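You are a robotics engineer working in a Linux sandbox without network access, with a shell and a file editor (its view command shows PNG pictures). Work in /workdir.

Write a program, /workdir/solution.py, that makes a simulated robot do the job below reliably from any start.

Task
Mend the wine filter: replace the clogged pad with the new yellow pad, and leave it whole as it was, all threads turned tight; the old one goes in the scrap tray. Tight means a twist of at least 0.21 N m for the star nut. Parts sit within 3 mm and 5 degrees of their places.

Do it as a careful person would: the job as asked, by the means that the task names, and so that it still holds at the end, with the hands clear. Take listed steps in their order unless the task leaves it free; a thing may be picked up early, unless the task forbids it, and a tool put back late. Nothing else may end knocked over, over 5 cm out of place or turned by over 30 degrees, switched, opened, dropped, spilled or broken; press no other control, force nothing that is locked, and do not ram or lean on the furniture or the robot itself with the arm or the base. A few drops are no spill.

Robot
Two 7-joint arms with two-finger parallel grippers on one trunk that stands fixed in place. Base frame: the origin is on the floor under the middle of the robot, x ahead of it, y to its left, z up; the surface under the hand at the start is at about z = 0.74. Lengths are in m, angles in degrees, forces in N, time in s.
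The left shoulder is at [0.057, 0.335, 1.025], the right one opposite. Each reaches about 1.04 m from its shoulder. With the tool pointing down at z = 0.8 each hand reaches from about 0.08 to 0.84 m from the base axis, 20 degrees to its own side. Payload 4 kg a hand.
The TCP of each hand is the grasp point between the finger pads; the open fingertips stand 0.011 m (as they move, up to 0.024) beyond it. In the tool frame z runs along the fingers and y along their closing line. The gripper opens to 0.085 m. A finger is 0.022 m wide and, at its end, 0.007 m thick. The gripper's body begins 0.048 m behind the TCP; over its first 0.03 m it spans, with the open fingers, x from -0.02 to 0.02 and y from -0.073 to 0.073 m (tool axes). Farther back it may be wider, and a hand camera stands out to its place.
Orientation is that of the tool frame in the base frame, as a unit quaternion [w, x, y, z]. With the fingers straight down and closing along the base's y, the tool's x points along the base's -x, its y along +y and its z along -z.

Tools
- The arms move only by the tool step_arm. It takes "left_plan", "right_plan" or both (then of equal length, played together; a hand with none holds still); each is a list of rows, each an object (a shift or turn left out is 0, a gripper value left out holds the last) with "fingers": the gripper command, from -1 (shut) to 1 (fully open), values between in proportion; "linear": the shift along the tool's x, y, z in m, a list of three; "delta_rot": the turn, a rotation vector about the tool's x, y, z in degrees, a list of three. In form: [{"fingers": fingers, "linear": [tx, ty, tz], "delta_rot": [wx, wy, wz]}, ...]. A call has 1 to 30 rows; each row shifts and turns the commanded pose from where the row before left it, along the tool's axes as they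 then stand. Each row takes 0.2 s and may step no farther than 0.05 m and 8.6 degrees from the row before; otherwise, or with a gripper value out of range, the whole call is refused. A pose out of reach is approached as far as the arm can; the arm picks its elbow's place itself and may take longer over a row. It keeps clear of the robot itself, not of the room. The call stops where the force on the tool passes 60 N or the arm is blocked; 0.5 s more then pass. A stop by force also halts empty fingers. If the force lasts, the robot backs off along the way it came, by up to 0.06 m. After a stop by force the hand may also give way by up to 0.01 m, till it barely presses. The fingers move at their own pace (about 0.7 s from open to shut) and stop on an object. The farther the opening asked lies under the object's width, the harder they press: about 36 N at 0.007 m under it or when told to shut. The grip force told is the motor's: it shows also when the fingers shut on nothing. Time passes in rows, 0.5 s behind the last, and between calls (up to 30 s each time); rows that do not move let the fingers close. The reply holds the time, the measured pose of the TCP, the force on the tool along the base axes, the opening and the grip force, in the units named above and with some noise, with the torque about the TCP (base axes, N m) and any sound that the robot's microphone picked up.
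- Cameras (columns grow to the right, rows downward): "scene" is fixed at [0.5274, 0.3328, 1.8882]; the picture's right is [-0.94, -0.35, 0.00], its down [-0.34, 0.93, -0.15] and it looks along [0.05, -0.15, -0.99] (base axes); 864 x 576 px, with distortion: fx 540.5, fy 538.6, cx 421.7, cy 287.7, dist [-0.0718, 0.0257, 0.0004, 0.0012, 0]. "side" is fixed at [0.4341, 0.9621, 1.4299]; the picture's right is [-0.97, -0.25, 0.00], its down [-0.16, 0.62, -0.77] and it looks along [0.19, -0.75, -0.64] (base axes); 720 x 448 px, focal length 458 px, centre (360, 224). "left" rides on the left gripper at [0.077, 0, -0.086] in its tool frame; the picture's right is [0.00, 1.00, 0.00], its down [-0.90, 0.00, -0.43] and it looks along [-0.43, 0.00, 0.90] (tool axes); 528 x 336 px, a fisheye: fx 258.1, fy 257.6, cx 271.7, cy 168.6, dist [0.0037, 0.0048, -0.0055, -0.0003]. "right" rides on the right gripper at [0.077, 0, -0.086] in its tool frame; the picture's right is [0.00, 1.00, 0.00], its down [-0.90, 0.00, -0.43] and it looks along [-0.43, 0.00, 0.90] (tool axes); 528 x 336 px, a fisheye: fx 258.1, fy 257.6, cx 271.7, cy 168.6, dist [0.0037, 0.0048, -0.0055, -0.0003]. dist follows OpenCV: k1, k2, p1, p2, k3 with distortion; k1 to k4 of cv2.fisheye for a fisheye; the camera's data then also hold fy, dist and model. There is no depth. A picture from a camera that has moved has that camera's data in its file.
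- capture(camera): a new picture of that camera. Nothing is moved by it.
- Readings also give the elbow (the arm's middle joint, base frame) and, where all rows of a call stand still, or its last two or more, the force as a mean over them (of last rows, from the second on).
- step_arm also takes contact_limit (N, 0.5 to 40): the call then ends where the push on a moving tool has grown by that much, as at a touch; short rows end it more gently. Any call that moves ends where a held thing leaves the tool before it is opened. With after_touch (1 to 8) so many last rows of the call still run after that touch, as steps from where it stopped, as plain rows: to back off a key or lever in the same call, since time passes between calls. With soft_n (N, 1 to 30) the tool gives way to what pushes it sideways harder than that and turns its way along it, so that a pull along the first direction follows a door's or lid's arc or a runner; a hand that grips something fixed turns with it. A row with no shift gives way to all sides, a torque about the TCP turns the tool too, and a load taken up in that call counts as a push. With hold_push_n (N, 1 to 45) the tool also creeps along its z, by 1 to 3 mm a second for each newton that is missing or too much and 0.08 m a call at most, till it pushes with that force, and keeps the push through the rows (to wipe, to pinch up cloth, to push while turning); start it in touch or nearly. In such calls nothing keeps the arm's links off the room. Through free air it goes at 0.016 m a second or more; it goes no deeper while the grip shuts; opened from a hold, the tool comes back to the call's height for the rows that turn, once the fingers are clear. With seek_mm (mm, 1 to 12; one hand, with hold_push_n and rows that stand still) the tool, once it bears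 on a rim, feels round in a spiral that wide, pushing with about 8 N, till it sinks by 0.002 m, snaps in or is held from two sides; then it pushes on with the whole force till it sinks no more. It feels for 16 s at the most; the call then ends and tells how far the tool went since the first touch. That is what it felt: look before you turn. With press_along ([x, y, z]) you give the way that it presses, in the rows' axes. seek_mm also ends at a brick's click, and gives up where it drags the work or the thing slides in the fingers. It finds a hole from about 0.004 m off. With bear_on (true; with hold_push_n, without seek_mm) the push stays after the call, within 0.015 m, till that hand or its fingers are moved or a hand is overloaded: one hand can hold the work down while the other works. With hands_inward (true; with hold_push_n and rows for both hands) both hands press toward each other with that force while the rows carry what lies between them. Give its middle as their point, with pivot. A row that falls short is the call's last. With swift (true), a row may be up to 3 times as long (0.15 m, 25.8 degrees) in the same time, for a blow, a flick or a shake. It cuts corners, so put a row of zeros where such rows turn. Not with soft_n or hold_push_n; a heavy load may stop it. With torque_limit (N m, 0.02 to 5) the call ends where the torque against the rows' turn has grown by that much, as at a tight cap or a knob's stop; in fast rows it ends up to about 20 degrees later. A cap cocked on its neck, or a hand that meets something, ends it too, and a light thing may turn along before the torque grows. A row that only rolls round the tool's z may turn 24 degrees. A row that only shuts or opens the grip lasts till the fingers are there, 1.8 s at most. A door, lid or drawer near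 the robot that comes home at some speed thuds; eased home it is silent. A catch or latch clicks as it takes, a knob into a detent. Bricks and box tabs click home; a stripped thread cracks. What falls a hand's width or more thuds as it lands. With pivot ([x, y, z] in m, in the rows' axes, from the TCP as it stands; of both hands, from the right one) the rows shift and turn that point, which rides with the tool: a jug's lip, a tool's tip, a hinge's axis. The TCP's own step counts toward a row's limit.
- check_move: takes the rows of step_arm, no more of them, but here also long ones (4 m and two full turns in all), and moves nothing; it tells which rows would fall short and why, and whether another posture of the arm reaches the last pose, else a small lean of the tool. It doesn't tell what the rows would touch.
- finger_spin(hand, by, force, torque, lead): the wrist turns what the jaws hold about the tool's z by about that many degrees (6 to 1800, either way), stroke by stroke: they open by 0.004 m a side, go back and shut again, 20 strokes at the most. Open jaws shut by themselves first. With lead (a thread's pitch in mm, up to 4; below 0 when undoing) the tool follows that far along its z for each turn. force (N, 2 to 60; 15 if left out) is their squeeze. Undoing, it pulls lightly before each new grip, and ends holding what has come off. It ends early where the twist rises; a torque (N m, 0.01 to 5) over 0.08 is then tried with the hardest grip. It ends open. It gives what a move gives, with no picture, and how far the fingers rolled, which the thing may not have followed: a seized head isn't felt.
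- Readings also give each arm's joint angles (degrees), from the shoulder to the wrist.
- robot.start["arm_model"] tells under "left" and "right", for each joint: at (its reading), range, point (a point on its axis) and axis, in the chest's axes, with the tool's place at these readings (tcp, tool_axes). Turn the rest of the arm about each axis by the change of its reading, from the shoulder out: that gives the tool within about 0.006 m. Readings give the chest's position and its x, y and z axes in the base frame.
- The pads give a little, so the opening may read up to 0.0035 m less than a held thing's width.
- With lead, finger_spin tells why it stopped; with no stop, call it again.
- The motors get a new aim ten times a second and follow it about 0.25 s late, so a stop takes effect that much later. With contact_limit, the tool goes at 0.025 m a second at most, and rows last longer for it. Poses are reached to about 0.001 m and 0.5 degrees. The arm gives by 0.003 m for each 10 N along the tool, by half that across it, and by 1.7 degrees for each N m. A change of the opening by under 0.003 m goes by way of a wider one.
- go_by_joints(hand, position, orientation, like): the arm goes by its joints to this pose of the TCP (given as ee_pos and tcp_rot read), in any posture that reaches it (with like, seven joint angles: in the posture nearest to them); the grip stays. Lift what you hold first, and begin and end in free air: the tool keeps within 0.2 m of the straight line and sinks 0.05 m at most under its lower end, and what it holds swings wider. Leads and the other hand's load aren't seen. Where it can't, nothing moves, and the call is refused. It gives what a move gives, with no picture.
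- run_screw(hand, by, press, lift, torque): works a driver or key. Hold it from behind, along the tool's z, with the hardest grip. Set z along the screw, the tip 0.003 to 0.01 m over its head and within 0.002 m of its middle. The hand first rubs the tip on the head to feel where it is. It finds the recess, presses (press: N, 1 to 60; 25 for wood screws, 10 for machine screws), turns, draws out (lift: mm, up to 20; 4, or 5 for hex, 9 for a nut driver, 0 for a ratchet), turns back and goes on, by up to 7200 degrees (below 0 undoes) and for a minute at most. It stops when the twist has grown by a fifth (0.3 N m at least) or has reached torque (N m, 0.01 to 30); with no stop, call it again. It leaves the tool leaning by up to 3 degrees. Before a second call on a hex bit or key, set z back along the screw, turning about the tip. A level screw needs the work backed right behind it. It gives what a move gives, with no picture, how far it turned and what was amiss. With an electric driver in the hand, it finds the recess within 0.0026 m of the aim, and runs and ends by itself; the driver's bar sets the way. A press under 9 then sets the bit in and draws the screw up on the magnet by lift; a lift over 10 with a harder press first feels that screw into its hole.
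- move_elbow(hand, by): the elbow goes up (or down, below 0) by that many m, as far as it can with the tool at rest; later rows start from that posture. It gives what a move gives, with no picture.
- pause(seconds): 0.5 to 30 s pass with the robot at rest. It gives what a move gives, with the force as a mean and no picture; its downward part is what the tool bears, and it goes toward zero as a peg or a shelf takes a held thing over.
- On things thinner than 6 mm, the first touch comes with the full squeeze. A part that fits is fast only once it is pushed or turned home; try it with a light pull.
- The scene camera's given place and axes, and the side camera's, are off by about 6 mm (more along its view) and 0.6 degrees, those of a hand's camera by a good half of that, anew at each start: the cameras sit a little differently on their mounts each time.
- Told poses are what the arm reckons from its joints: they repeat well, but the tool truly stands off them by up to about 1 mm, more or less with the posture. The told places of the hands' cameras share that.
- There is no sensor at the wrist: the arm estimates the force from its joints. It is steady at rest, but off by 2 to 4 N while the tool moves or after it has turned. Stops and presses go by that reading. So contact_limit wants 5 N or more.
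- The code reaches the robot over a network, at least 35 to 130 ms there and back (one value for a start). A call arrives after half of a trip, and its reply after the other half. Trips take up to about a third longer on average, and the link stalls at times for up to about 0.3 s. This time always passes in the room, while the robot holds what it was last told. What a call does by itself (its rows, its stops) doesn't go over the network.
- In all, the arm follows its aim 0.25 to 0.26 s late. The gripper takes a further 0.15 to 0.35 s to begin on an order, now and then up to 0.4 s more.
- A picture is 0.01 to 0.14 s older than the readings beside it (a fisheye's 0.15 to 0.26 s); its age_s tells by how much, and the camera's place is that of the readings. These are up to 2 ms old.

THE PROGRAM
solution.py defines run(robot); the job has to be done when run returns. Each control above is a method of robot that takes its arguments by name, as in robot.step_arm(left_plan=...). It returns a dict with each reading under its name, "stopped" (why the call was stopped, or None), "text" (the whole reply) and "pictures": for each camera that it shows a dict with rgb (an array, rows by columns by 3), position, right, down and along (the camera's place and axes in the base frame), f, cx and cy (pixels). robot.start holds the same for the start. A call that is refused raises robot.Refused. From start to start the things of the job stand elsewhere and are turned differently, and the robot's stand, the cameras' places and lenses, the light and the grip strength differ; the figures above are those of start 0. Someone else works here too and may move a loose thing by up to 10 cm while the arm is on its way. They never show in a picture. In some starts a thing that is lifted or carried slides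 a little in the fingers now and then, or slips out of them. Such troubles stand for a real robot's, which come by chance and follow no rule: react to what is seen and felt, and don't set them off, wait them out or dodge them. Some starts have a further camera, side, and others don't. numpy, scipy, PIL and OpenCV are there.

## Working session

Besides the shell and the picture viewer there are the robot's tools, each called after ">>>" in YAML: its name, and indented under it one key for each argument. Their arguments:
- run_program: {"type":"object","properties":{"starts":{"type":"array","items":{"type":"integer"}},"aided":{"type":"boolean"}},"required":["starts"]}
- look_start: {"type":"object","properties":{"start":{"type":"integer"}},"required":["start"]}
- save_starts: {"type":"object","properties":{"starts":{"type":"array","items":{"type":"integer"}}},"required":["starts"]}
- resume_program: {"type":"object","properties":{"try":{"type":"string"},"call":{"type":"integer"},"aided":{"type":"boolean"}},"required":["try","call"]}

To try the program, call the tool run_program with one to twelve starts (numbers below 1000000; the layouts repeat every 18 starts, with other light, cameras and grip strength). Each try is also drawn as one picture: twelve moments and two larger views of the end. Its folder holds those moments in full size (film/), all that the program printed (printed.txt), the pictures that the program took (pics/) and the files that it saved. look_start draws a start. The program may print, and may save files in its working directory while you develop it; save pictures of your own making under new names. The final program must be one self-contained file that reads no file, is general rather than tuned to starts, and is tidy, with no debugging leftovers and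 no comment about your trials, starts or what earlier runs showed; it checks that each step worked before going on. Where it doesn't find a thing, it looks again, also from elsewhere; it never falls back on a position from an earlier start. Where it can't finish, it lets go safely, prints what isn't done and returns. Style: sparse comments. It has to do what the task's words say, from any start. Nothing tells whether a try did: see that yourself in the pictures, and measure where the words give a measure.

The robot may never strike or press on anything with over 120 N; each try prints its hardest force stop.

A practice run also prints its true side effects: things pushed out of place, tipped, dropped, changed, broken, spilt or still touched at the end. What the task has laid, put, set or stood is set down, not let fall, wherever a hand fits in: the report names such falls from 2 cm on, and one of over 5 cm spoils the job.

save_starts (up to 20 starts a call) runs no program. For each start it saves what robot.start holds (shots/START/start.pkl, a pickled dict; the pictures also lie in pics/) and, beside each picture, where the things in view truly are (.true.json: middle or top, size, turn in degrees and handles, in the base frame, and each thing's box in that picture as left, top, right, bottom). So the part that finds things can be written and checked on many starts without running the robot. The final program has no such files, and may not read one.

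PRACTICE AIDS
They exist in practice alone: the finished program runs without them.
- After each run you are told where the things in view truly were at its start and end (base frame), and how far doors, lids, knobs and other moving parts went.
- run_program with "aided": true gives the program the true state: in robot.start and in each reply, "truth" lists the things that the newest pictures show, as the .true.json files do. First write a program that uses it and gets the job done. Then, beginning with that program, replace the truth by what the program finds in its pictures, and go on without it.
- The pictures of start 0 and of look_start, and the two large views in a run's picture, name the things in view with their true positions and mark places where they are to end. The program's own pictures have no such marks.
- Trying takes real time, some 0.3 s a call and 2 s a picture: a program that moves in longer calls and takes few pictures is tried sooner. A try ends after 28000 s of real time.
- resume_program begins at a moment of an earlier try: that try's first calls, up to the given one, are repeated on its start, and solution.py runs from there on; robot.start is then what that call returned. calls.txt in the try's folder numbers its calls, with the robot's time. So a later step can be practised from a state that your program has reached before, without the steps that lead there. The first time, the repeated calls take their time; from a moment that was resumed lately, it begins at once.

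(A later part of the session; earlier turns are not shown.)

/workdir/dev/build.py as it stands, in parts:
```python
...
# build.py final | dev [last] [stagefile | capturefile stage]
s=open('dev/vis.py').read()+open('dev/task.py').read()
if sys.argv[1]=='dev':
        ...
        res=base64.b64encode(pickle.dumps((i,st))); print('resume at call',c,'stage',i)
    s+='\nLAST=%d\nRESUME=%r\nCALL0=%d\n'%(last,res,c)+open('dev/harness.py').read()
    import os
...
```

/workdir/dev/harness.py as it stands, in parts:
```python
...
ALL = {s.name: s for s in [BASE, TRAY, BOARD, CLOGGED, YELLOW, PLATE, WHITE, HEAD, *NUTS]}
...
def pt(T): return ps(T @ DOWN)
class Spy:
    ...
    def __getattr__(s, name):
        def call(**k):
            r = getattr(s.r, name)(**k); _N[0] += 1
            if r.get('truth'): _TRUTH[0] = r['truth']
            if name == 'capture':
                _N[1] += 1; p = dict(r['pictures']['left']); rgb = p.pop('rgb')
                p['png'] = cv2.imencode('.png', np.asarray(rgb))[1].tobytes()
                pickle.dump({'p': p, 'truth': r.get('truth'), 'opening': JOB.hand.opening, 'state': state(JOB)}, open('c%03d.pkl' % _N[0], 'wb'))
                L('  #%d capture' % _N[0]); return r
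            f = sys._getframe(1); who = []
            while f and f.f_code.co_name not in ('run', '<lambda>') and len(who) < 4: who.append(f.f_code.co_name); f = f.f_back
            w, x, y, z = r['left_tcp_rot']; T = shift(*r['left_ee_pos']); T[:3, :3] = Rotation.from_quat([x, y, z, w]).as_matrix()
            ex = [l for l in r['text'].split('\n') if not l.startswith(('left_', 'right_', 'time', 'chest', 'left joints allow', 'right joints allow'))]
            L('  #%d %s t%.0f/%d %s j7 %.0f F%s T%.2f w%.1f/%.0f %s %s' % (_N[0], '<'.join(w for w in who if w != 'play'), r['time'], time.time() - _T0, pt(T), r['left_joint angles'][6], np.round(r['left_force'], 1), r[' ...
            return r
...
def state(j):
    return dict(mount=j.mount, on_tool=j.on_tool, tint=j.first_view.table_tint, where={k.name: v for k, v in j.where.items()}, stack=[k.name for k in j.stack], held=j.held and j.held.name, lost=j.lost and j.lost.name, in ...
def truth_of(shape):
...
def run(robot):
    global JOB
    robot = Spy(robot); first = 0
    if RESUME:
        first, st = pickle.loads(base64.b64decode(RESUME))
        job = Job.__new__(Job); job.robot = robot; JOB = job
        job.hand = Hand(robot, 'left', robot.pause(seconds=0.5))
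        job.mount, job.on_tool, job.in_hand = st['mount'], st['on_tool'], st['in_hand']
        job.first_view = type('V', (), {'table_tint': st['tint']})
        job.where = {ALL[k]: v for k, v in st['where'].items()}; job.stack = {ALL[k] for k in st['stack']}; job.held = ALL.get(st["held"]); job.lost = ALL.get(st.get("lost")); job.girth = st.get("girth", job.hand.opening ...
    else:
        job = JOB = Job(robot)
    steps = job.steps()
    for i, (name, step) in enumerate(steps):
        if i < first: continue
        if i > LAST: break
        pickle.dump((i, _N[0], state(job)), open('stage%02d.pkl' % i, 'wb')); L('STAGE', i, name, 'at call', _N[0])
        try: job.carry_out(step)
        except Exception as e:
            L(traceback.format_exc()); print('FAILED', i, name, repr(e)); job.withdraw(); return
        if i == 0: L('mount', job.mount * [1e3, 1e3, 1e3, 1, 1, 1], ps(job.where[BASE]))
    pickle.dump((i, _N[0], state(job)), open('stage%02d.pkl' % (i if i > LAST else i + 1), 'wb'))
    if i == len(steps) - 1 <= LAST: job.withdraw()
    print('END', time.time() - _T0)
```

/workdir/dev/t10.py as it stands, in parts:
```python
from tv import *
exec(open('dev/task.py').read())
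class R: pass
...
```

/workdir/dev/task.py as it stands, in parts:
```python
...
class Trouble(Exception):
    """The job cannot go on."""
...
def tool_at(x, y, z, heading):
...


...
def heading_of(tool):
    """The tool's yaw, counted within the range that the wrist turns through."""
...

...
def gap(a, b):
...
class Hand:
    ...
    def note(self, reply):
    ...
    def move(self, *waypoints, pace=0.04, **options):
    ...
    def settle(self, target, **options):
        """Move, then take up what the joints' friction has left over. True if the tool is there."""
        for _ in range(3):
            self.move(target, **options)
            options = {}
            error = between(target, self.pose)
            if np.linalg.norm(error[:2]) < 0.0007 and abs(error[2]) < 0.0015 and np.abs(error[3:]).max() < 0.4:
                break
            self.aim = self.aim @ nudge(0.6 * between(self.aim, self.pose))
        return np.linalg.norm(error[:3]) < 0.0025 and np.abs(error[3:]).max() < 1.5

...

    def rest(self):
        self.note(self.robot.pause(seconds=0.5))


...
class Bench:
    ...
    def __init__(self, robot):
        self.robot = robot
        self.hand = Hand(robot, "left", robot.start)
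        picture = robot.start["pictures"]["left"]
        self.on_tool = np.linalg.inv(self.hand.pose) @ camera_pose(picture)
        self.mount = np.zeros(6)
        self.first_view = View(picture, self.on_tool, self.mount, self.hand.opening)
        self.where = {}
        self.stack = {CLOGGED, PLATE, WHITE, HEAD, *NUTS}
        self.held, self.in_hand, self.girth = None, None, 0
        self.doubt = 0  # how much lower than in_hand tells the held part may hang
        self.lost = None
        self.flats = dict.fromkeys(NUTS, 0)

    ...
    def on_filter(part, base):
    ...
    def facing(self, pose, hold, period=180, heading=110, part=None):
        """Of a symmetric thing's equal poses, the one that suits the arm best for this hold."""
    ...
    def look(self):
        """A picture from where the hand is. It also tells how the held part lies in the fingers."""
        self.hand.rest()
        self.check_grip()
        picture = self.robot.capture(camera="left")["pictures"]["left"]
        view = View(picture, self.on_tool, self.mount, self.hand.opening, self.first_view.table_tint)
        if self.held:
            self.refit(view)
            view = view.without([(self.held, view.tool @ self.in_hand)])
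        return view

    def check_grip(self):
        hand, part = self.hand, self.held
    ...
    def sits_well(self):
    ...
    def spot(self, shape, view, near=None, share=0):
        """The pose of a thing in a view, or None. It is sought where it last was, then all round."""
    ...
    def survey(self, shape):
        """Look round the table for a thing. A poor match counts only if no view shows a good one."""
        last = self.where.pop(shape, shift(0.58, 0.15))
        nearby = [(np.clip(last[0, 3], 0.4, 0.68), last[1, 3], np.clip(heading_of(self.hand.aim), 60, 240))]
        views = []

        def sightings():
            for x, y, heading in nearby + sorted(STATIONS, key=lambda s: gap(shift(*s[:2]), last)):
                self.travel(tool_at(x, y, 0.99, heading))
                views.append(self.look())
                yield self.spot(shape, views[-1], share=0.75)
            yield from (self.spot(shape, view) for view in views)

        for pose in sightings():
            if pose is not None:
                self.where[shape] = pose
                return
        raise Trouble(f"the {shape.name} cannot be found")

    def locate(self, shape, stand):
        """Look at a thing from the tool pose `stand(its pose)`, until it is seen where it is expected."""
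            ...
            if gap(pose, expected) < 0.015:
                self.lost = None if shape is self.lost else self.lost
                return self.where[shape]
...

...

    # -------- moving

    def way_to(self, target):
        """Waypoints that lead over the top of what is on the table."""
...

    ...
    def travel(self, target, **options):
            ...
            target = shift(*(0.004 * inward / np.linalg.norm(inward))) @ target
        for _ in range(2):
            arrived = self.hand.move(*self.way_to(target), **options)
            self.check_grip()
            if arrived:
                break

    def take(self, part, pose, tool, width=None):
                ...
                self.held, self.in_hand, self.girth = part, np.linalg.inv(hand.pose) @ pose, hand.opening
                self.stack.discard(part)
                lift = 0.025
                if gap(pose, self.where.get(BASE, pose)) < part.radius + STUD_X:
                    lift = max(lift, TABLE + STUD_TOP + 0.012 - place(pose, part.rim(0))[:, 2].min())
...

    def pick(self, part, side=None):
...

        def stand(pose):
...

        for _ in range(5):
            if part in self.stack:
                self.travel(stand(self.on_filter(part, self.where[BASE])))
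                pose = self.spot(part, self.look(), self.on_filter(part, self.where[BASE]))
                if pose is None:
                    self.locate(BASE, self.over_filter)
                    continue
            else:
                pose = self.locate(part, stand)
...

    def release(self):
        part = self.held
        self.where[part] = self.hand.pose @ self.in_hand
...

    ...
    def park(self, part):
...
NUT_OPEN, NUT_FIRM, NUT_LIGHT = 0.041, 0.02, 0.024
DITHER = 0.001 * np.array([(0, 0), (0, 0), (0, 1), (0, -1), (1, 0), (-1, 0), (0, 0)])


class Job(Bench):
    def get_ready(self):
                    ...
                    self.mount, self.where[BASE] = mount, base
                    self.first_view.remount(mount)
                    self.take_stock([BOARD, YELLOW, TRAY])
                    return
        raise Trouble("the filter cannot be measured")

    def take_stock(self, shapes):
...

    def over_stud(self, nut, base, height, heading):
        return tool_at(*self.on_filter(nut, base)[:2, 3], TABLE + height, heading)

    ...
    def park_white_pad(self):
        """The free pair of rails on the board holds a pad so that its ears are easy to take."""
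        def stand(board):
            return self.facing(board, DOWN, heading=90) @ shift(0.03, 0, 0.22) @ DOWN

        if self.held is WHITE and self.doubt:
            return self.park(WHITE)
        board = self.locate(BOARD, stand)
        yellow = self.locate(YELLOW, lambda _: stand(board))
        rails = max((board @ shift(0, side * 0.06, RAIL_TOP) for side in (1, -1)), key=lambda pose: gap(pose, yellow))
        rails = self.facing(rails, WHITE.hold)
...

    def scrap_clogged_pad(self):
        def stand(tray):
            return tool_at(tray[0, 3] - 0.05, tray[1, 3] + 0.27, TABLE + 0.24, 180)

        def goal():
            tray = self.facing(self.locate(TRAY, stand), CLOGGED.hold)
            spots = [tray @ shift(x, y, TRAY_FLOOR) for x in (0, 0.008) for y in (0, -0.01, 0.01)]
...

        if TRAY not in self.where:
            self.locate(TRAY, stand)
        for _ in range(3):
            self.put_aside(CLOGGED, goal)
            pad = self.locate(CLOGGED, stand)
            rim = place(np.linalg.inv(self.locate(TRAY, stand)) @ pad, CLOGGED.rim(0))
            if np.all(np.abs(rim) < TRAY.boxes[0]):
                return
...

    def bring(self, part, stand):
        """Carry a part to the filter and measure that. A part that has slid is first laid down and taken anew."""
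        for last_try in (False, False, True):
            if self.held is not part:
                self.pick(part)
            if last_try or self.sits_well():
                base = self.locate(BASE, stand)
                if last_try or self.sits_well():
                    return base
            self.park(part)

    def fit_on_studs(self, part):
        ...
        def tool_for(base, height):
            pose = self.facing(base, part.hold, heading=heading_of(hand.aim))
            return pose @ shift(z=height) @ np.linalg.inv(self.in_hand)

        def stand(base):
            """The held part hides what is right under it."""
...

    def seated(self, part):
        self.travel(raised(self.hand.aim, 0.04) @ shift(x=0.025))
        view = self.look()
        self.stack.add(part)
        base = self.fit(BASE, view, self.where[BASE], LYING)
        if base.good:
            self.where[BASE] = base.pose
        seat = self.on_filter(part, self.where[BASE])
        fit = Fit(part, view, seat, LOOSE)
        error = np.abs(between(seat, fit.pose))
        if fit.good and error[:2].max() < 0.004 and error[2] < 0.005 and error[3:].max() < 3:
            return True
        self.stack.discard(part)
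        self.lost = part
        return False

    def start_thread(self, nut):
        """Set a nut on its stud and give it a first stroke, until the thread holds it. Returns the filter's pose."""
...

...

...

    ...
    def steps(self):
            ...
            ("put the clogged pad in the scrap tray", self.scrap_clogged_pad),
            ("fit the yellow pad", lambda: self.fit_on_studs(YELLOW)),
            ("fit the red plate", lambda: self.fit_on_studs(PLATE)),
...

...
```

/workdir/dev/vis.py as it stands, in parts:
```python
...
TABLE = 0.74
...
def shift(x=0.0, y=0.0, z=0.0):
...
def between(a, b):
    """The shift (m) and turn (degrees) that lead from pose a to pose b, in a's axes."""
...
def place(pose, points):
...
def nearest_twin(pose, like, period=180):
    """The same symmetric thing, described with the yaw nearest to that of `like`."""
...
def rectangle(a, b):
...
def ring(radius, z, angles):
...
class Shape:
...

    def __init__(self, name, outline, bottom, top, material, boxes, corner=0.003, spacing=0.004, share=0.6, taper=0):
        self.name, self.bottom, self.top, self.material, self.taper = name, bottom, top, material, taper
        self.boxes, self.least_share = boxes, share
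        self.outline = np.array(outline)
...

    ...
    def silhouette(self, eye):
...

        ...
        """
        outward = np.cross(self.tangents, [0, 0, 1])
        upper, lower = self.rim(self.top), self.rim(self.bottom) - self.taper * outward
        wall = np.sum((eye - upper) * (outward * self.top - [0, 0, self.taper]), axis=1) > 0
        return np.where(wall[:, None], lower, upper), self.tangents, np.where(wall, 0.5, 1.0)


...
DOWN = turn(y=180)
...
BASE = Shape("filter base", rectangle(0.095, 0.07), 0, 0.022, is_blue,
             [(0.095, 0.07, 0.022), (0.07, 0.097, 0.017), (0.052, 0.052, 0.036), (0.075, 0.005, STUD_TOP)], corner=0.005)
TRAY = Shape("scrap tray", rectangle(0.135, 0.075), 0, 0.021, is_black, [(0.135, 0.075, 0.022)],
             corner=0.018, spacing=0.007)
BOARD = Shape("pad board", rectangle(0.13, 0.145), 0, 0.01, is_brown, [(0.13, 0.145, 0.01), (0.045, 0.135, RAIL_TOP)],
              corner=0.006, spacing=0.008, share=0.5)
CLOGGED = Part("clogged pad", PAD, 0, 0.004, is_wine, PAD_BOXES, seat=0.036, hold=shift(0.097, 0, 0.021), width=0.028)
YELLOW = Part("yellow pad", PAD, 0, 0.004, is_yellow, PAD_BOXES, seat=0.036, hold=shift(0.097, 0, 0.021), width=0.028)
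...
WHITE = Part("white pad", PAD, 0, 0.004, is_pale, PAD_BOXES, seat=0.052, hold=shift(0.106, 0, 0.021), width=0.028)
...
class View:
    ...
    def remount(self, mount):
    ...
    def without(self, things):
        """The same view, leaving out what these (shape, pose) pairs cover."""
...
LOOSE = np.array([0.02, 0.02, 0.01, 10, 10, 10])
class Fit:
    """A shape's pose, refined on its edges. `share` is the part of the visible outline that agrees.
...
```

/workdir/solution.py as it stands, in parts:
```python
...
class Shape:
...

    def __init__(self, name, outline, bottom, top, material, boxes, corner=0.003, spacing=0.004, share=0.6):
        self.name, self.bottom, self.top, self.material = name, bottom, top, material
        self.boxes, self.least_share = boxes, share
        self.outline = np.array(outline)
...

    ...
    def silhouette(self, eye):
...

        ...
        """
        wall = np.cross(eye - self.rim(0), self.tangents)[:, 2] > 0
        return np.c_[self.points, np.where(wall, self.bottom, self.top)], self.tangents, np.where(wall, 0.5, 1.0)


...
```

```bash
cd /workdir && python3 - <<'E'
s=open('dev/vis.py').read()
s=s.replace('''share=0.6, taper=0):
        self.name, self.bottom, self.top, self.material, self.taper = name, bottom, top, material, taper
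''','''share=0.6):
        self.name, self.bottom, self.top, self.material = name, bottom, top, material
''')
s=s.replace('''        outward = np.cross(self.tangents, [0, 0, 1])
        upper, lower = self.rim(self.top), self.rim(self.bottom) - self.taper * outward
        wall = np.sum((eye - upper) * (outward * self.top - [0, 0, self.taper]), axis=1) > 0
        return np.where(wall[:, None], lower, upper), self.tangents, np.where(wall, 0.5, 1.0)
''','''        wall = np.cross(eye - self.rim(0), self.tangents)[:, 2] > 0
        return np.c_[self.points, np.where(wall, self.bottom, self.top)], self.tangents, np.where(wall, 0.5, 1.0)
''')
s=s.replace('''rectangle(0.135, 0.075), 0, 0.021, is_black''','''rectangle(0.134, 0.074), 0.022, 0.022, is_black''')
open('dev/vis.py','w').write(s)

s=open('dev/task.py').read()
def rep(a,b):
    global s
    assert s.count(a)==1,(s.count(a),a); s=s.replace(a,b)
rep('''    def rest(self):
''','''    def take_posture(self, target, joints):
        x, y, z, w = Rotation.from_matrix(target[:3, :3]).as_quat().tolist()
        self.note(self.robot.go_by_joints(hand=self.side, position=target[:3, 3].tolist(), orientation=[w, x, y, z],
                                          like=joints))
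        self.aim = self.pose

    def rest(self):
''')
rep('''        self.lost = None
        self.flats''','''        self.lost, self.view = None, self.first_view
        self.taken_from = {}
        self.flats''')
rep('''            view = view.without([(self.held, view.tool @ self.in_hand)])
        return view
''','''            view = view.without([(self.held, view.tool @ self.in_hand)])
        self.view = view
        return view
''')
rep('''            if pose is not None:
                self.where[shape] = pose
                return
        raise''','''            if pose is not None:
                self.where[shape] = pose if shape.small else nearest_twin(pose, last)
                return
        raise''')
rep('''    # -------- moving
''','''    def over_board(self, board):
        return self.facing(board, DOWN, heading=90) @ shift(0.03, 0, 0.22) @ DOWN

    @staticmethod
    def beside_tray(tray):
        return tool_at(tray[0, 3] - 0.05, tray[1, 3] + 0.27, TABLE + 0.24, 180)

    # -------- moving
''')
rep('''        for _ in range(2):
            arrived = self.hand.move(*self.way_to(target), **options)
            self.check_grip()
            if arrived:
                break
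''','''        for _ in range(3):
            arrived = self.hand.move(*self.way_to(target), **options)
            self.check_grip()
            if arrived or np.linalg.norm(between(self.hand.pose, target)[:3]) < 0.005:
                return
        raise Trouble("the hand cannot get where it is needed")
''')
rep('''                self.stack.discard(part)
                lift = 0.025
''','''                if part in self.stack:
                    self.stack.remove(part)
                    self.taken_from.setdefault(part, pose)
                lift = 0.025
''')
rep('''                self.travel(stand(self.on_filter(part, self.where[BASE])))
                pose = self.spot(part, self.look(), self.on_filter(part, self.where[BASE]))
                if pose is None:
                    self.locate(BASE, self.over_filter)
                    continue
''','''                seat = self.on_filter(part, self.where[BASE])
                self.travel(stand(seat))
                pose = self.spot(part, self.look(), seat)
                if pose is None:
                    self.seated(part)
                    continue
''')
rep('''    def release(self):
''','''    def seated(self, part):
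        """Measure the filter from above, and tell whether a part lies in its place there."""
        self.stack.add(part)
        self.where[part] = seat = self.on_filter(part, self.locate(BASE, self.over_filter))
        fit = Fit(part, self.view, seat, LOOSE)
        error = np.abs(between(seat, fit.pose))
        if fit.good and error[:2].max() < 0.004 and error[2] < 0.005 and error[3:].max() < 3:
            return True
        self.stack.remove(part)
        self.lost = part
        return False

    def release(self):
''')
i=s.index("    def seated(self, part):\n        self.travel(raised"); j=s.index("    def start_thread")
s=s[:i]+s[j:]
rep('''        self.check_grip()
        if left > 0.012 or self.doubt:
''','''        self.check_grip()
        if left > 0.008 and not self.hand.stopped:
            raise Trouble(f"the {part.name} cannot be laid down")
        if left > 0.012 or self.doubt:
''')
rep('''DITHER = 0.001 * np.array([(0, 0), (0, 0), (0, 1), (0, -1), (1, 0), (-1, 0), (0, 0)])
''','''POSTURE = [-15, 19, -35, 82, 11, 84, 70]
DITHER = np.r_[np.zeros((2, 3)), ring(0.0012, 0, [0, 180, 90, 270]), ring(0.0022, 0, range(45, 405, 60))]
''')
rep('''        self.hand.rest()
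        self.take_stock([BASE])
        for _ in range(3):
''','''        self.hand.take_posture(tool_at(0.45, 0.28, 1.1, 90), POSTURE)
        self.take_stock([BASE])
        self.measure_filter()
        self.take_stock([TRAY, BOARD, YELLOW])
        self.locate(TRAY, self.beside_tray)
        self.find_yellow_pad()

    def measure_filter(self):
        for _ in range(3):
''')
rep('''                    self.first_view.remount(mount)
                    self.take_stock([BOARD, YELLOW, TRAY])
''','''                    self.first_view.remount(mount)
''')
rep('''    def over_stud(self''','''    def find_yellow_pad(self):
        board = self.locate(BOARD, self.over_board)
        yellow = self.spot(YELLOW, self.view, self.where.get(YELLOW))
        self.where[YELLOW] = yellow if yellow is not None else self.locate(YELLOW, self.over_board)
        return board, self.where[YELLOW]

    def over_stud(self''')
rep('''        def stand(board):
            return self.facing(board, DOWN, heading=90) @ shift(0.03, 0, 0.22) @ DOWN

        if self.held is WHITE''','''        if self.held is WHITE''')
rep('''        board = self.locate(BOARD, stand)
        yellow = self.locate(YELLOW, lambda _: stand(board))
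''','''        board, yellow = self.find_yellow_pad()
''')
rep('''        def stand(tray):
            return tool_at(tray[0, 3] - 0.05, tray[1, 3] + 0.27, TABLE + 0.24, 180)

''','')
rep('''self.locate(TRAY, stand), CLOGGED.hold)''','''self.locate(TRAY, self.beside_tray), CLOGGED.hold)''')
rep('''        if TRAY not in self.where:
            self.locate(TRAY, stand)
''','')
rep('''            pad = self.locate(CLOGGED, stand)
            rim = place(np.linalg.inv(self.locate(TRAY, stand)) @ pad, CLOGGED.rim(0))
''','''            pad = self.locate(CLOGGED, self.beside_tray)
            rim = place(np.linalg.inv(self.locate(TRAY, self.beside_tray)) @ pad, CLOGGED.rim(0))
''')
rep('''        """Carry a part to the filter and measure that. A part that has slid is first laid down and taken anew."""
        for last_try in (False, False, True):
            if self.held is not part:
                self.pick(part)
            if last_try or self.sits_well():
                base = self.locate(BASE, stand)
                if last_try or self.sits_well():
                    return base
            self.park(part)
''','''        """Carry a part to the filter and return the filter's pose. A part that has slid is laid down and taken anew."""
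        for last_try in (False, False, True):
            if self.held is not part:
                self.pick(part, self.where.get(part) if part in self.taken_from and part is not self.lost else None)
            if last_try or self.sits_well():
                measured = self.where[BASE]
                # Past a held part the filter is seen less exactly: that view counts only if the filter has moved.
                if np.all(np.abs(between(measured, self.locate(BASE, stand))) < [0.0035] * 3 + [1.6] * 3):
                    self.where[BASE] = measured
                if last_try or self.sits_well():
                    return self.where[BASE]
            self.park(part)
''')
rep('''            pose = self.facing(base, part.hold, heading=heading_of(hand.aim))
            return pose''','''            pose = self.facing(base, part.hold, heading=heading_of(hand.aim))
            if part in self.taken_from and gap(base, self.taken_from[part]) < 0.02:
                pose = nearest_twin(base, self.taken_from[part])
            return pose''')
rep('''            ("fit the yellow pad", lambda: self.fit_on_studs(YELLOW)),''','''            ("fit the yellow pad", self.fit_yellow_pad),''')
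rep('''    def start_thread(self, nut):''','''    def fit_yellow_pad(self):
        if not self.held:
            self.locate(BASE, self.over_filter)
        self.fit_on_studs(YELLOW)

    def start_thread(self, nut):''')
open('dev/task.py','w').write(s)
E
cat dev/t10.py
```

```text
from tv import *
exec(open('dev/task.py').read())
class R: pass
for s in range(18):
    r=R(); r.start=pickle.load(open(f'shots/{s}/start.pkl','rb')); j=Job(r); t0=time.time()
    j.take_stock([BASE]); j.mount=np.full(6,1e-9)
    j.take_stock([BOARD,YELLOW,TRAY])
    out=[]
    if BASE in j.where:
      def park(part,wish):
        for spot in j.free_spots(part,wish):
            spot=j.facing(spot,part.hold,part.period,part=part); tool=spot@part.hold
            if stretch(tool)<REACH-0.02 and j.clearance(place(tool,hand_points(0.06)),[part])>0.012: return spot
      for p in NUTS+[HEAD,PLATE]:
        h=j.on_filter(p,j.where[BASE]); j.stack.discard(p); sp=park(p,flat(h[0,3]-.03,h[1,3],TABLE,90)); j.where[p]=sp; out.append(np.r_[sp[:2,3],heading_of(sp@p.hold)])
    print(s,{k.name[:6]:v[:2,3] for k,v in j.where.items() if k in (BASE,TRAY,BOARD,YELLOW)},*out,'%.1f'%(time.time()-t0))
```

```bash
cd /workdir && python3 - <<'E'
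s=open('dev/task.py').read()
a='''                measured = self.where[BASE]
                # Past a held part the filter is seen less exactly: that view counts only if the filter has moved.
                if np.all(np.abs(between(measured, self.locate(BASE, stand))) < [0.0035] * 3 + [1.6] * 3):
                    self.where[BASE] = measured
'''
b='''                measured = self.where[BASE]
                change = np.abs(between(measured, self.locate(BASE, stand)))
                # Past a large part the filter is seen less exactly: that view counts only if the filter has moved.
                if not part.small and change[:2].max() < 0.0035 and change[5] < 1.6:
                    self.where[BASE] = measured
'''
assert a in s; open('dev/task.py','w').write(s.replace(a,b))
h=open('dev/harness.py').read()
h=h.replace("flats={k.name: v for k, v in j.flats.items()})","flats={k.name: v for k, v in j.flats.items()}, taken={k.name: v for k, v in j.taken_from.items()})")
h=h.replace('''job.doubt = st.get("doubt", 0);''','''job.doubt = st.get("doubt", 0); job.taken_from = {ALL[k]: v for k, v in st.get("taken", {}).items()};''')
h=h.replace("""%s j7 %.0f F%s""","""%s j1 %.0f j7 %.0f F%s""").replace("pt(T), r['left_joint angles'][6],","pt(T), r['left_joint angles'][0], r['left_joint angles'][6],")
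open('dev/harness.py','w').write(h)
E
python3 dev/t10.py | cut -c1-200; python3 dev/build.py dev 99
```

```text
0 {'filter': array([0.73, 0.19]), 'pad bo': array([0.66, 0.49]), 'yellow': array([0.58, 0.49]), 'scrap ': array([ 0.63, -0.15])} [ 0.6   0.31 90.  ] [ 0.64  0.03 90.  ] [  0.51   0.15 180.  ] [ 0.43  
1 {'filter': array([0.67, 0.08]), 'pad bo': array([0.58, 0.37]), 'yellow': array([0.51, 0.38]), 'scrap ': array([ 0.57, -0.21])} [ 0.54  0.19 90.  ] [ 0.51  0.02 90.  ] [  0.38   0.08 180.  ] [ 0.4  -
2 {'filter': array([0.54, 0.17]), 'pad bo': array([0.63, 0.48]), 'yellow': array([0.56, 0.49]), 'scrap ': array([ 0.57, -0.15])} [ 0.42  0.3  90.  ] [ 0.45  0.04 90.  ] [  0.4    0.46 180.  ] [ 0.36 -
3 {'filter': array([0.71, 0.15]), 'pad bo': array([0.67, 0.45]), 'yellow': array([0.6 , 0.47]), 'scrap ': array([ 0.62, -0.13])} [ 0.58  0.26 90.  ] [ 0.56  0.08 90.  ] [  0.43   0.15 180.  ] [ 0.46 -
4 {'filter': array([0.67, 0.15]), 'pad bo': array([0.65, 0.47]), 'yellow': array([0.58, 0.46]), 'scrap ': array([ 0.58, -0.14])} [ 0.57  0.27 90.  ] [ 0.49  0.05 90.  ] [  0.44   0.21 180.  ] [ 0.36 -
5 {'filter': array([0.67, 0.17]), 'pad bo': array([0.68, 0.46]), 'yellow': array([0.6 , 0.46]), 'scrap ': array([ 0.62, -0.16])} [ 0.55  0.28 90.  ] [ 0.54  0.03 90.  ] [  0.42   0.19 180.  ] [ 0.41 -
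6 {'filter': array([0.69, 0.11]), 'pad bo': array([0.61, 0.41]), 'yellow': array([0.54, 0.39]), 'scrap ': array([ 0.55, -0.16])} [ 0.55  0.21 90.  ] [ 0.54  0.04 90.  ] [  0.41   0.11 180.  ] [ 0.38 -
7 {'filter': array([0.6 , 0.11]), 'pad bo': array([0.62, 0.42]), 'yellow': array([0.55, 0.43]), 'scrap ': array([ 0.55, -0.19])} [ 0.5   0.24 90.  ] [ 0.46 -0.01 90.  ] [  0.37   0.15 180.  ] [ 0.37  
8 {'filter': array([0.68, 0.1 ]), 'pad bo': array([0.6 , 0.38]), 'yellow': array([0.53, 0.38]), 'scrap ': array([ 0.57, -0.14])} [ 0.55  0.2  90.  ] [ 0.54  0.07 90.  ] [  0.41   0.1  180.  ] [ 0.39 -
9 {'filter': array([0.7 , 0.16]), 'pad bo': array([0.67, 0.44]), 'yellow': array([0.59, 0.44]), 'scrap ': array([ 0.58, -0.13])} [ 0.57  0.23 90.  ] [ 0.53  0.13 90.  ] [  0.44   0.29 180.  ] [ 0.4   
10 {'filter': array([0.72, 0.16]), 'pad bo': array([0.65, 0.46]), 'yellow': array([0.57, 0.48]), 'scrap ': array([ 0.58, -0.15])} [ 0.58  0.26 90.  ] [ 0.57  0.09 90.  ] [  0.44   0.16 180.  ] [ 0.39 
11 {'filter': array([0.69, 0.15]), 'pad bo': array([0.59, 0.47]), 'yellow': array([0.52, 0.47]), 'scrap ': array([ 0.53, -0.13])} [ 0.58  0.27 90.  ] [ 0.51  0.09 90.  ] [  0.38   0.15 180.  ] [ 0.36 
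12 {'filter': array([0.63, 0.15]), 'pad bo': array([0.67, 0.49]), 'yellow': array([0.6 , 0.49]), 'scrap ': array([ 0.62, -0.15])} [ 0.56  0.31 90.  ] [ 0.52  0.04 90.  ] [  0.42   0.2  180.  ] [ 0.39 
13 {'filter': array([0.63, 0.2 ]), 'pad bo': array([0.66, 0.45]), 'yellow': array([0.59, 0.45]), 'scrap ': array([ 0.6 , -0.16])} [ 0.48  0.27 90.  ] [ 0.61  0.03 90.  ] [  0.45   0.11 180.  ] [ 0.35 
14 {'filter': array([0.65, 0.17]), 'pad bo': array([0.64, 0.47]), 'yellow': array([0.57, 0.47]), 'scrap ': array([ 0.59, -0.14])} [ 0.49  0.27 90.  ] [ 0.56  0.04 90.  ] [  0.41   0.11 180.  ] [ 0.36 
15 {'filter': array([0.64, 0.21]), 'pad bo': array([0.67, 0.52]), 'yellow': array([0.6 , 0.52]), 'scrap ': array([ 0.62, -0.07])} [ 0.51  0.32 90.  ] [ 0.48  0.16 90.  ] [  0.38   0.32 180.  ] [ 0.45 
16 {'filter': array([0.62, 0.18]), 'pad bo': array([0.64, 0.47]), 'yellow': array([0.57, 0.47]), 'scrap ': array([ 0.62, -0.15])} [ 0.48  0.25 90.  ] [ 0.52  0.02 90.  ] [  0.39   0.09 180.  ] [ 0.35 
17 {'filter': array([0.54, 0.13]), 'pad bo': array([0.61, 0.44]), 'yellow': array([0.54, 0.45]), 'scrap ': array([ 0.56, -0.18])} [ 0.41  0.22 90.  ] [ 0.42 -0.02 90.  ] [  0.37   0.38 180.  ] [ 0.39 
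```

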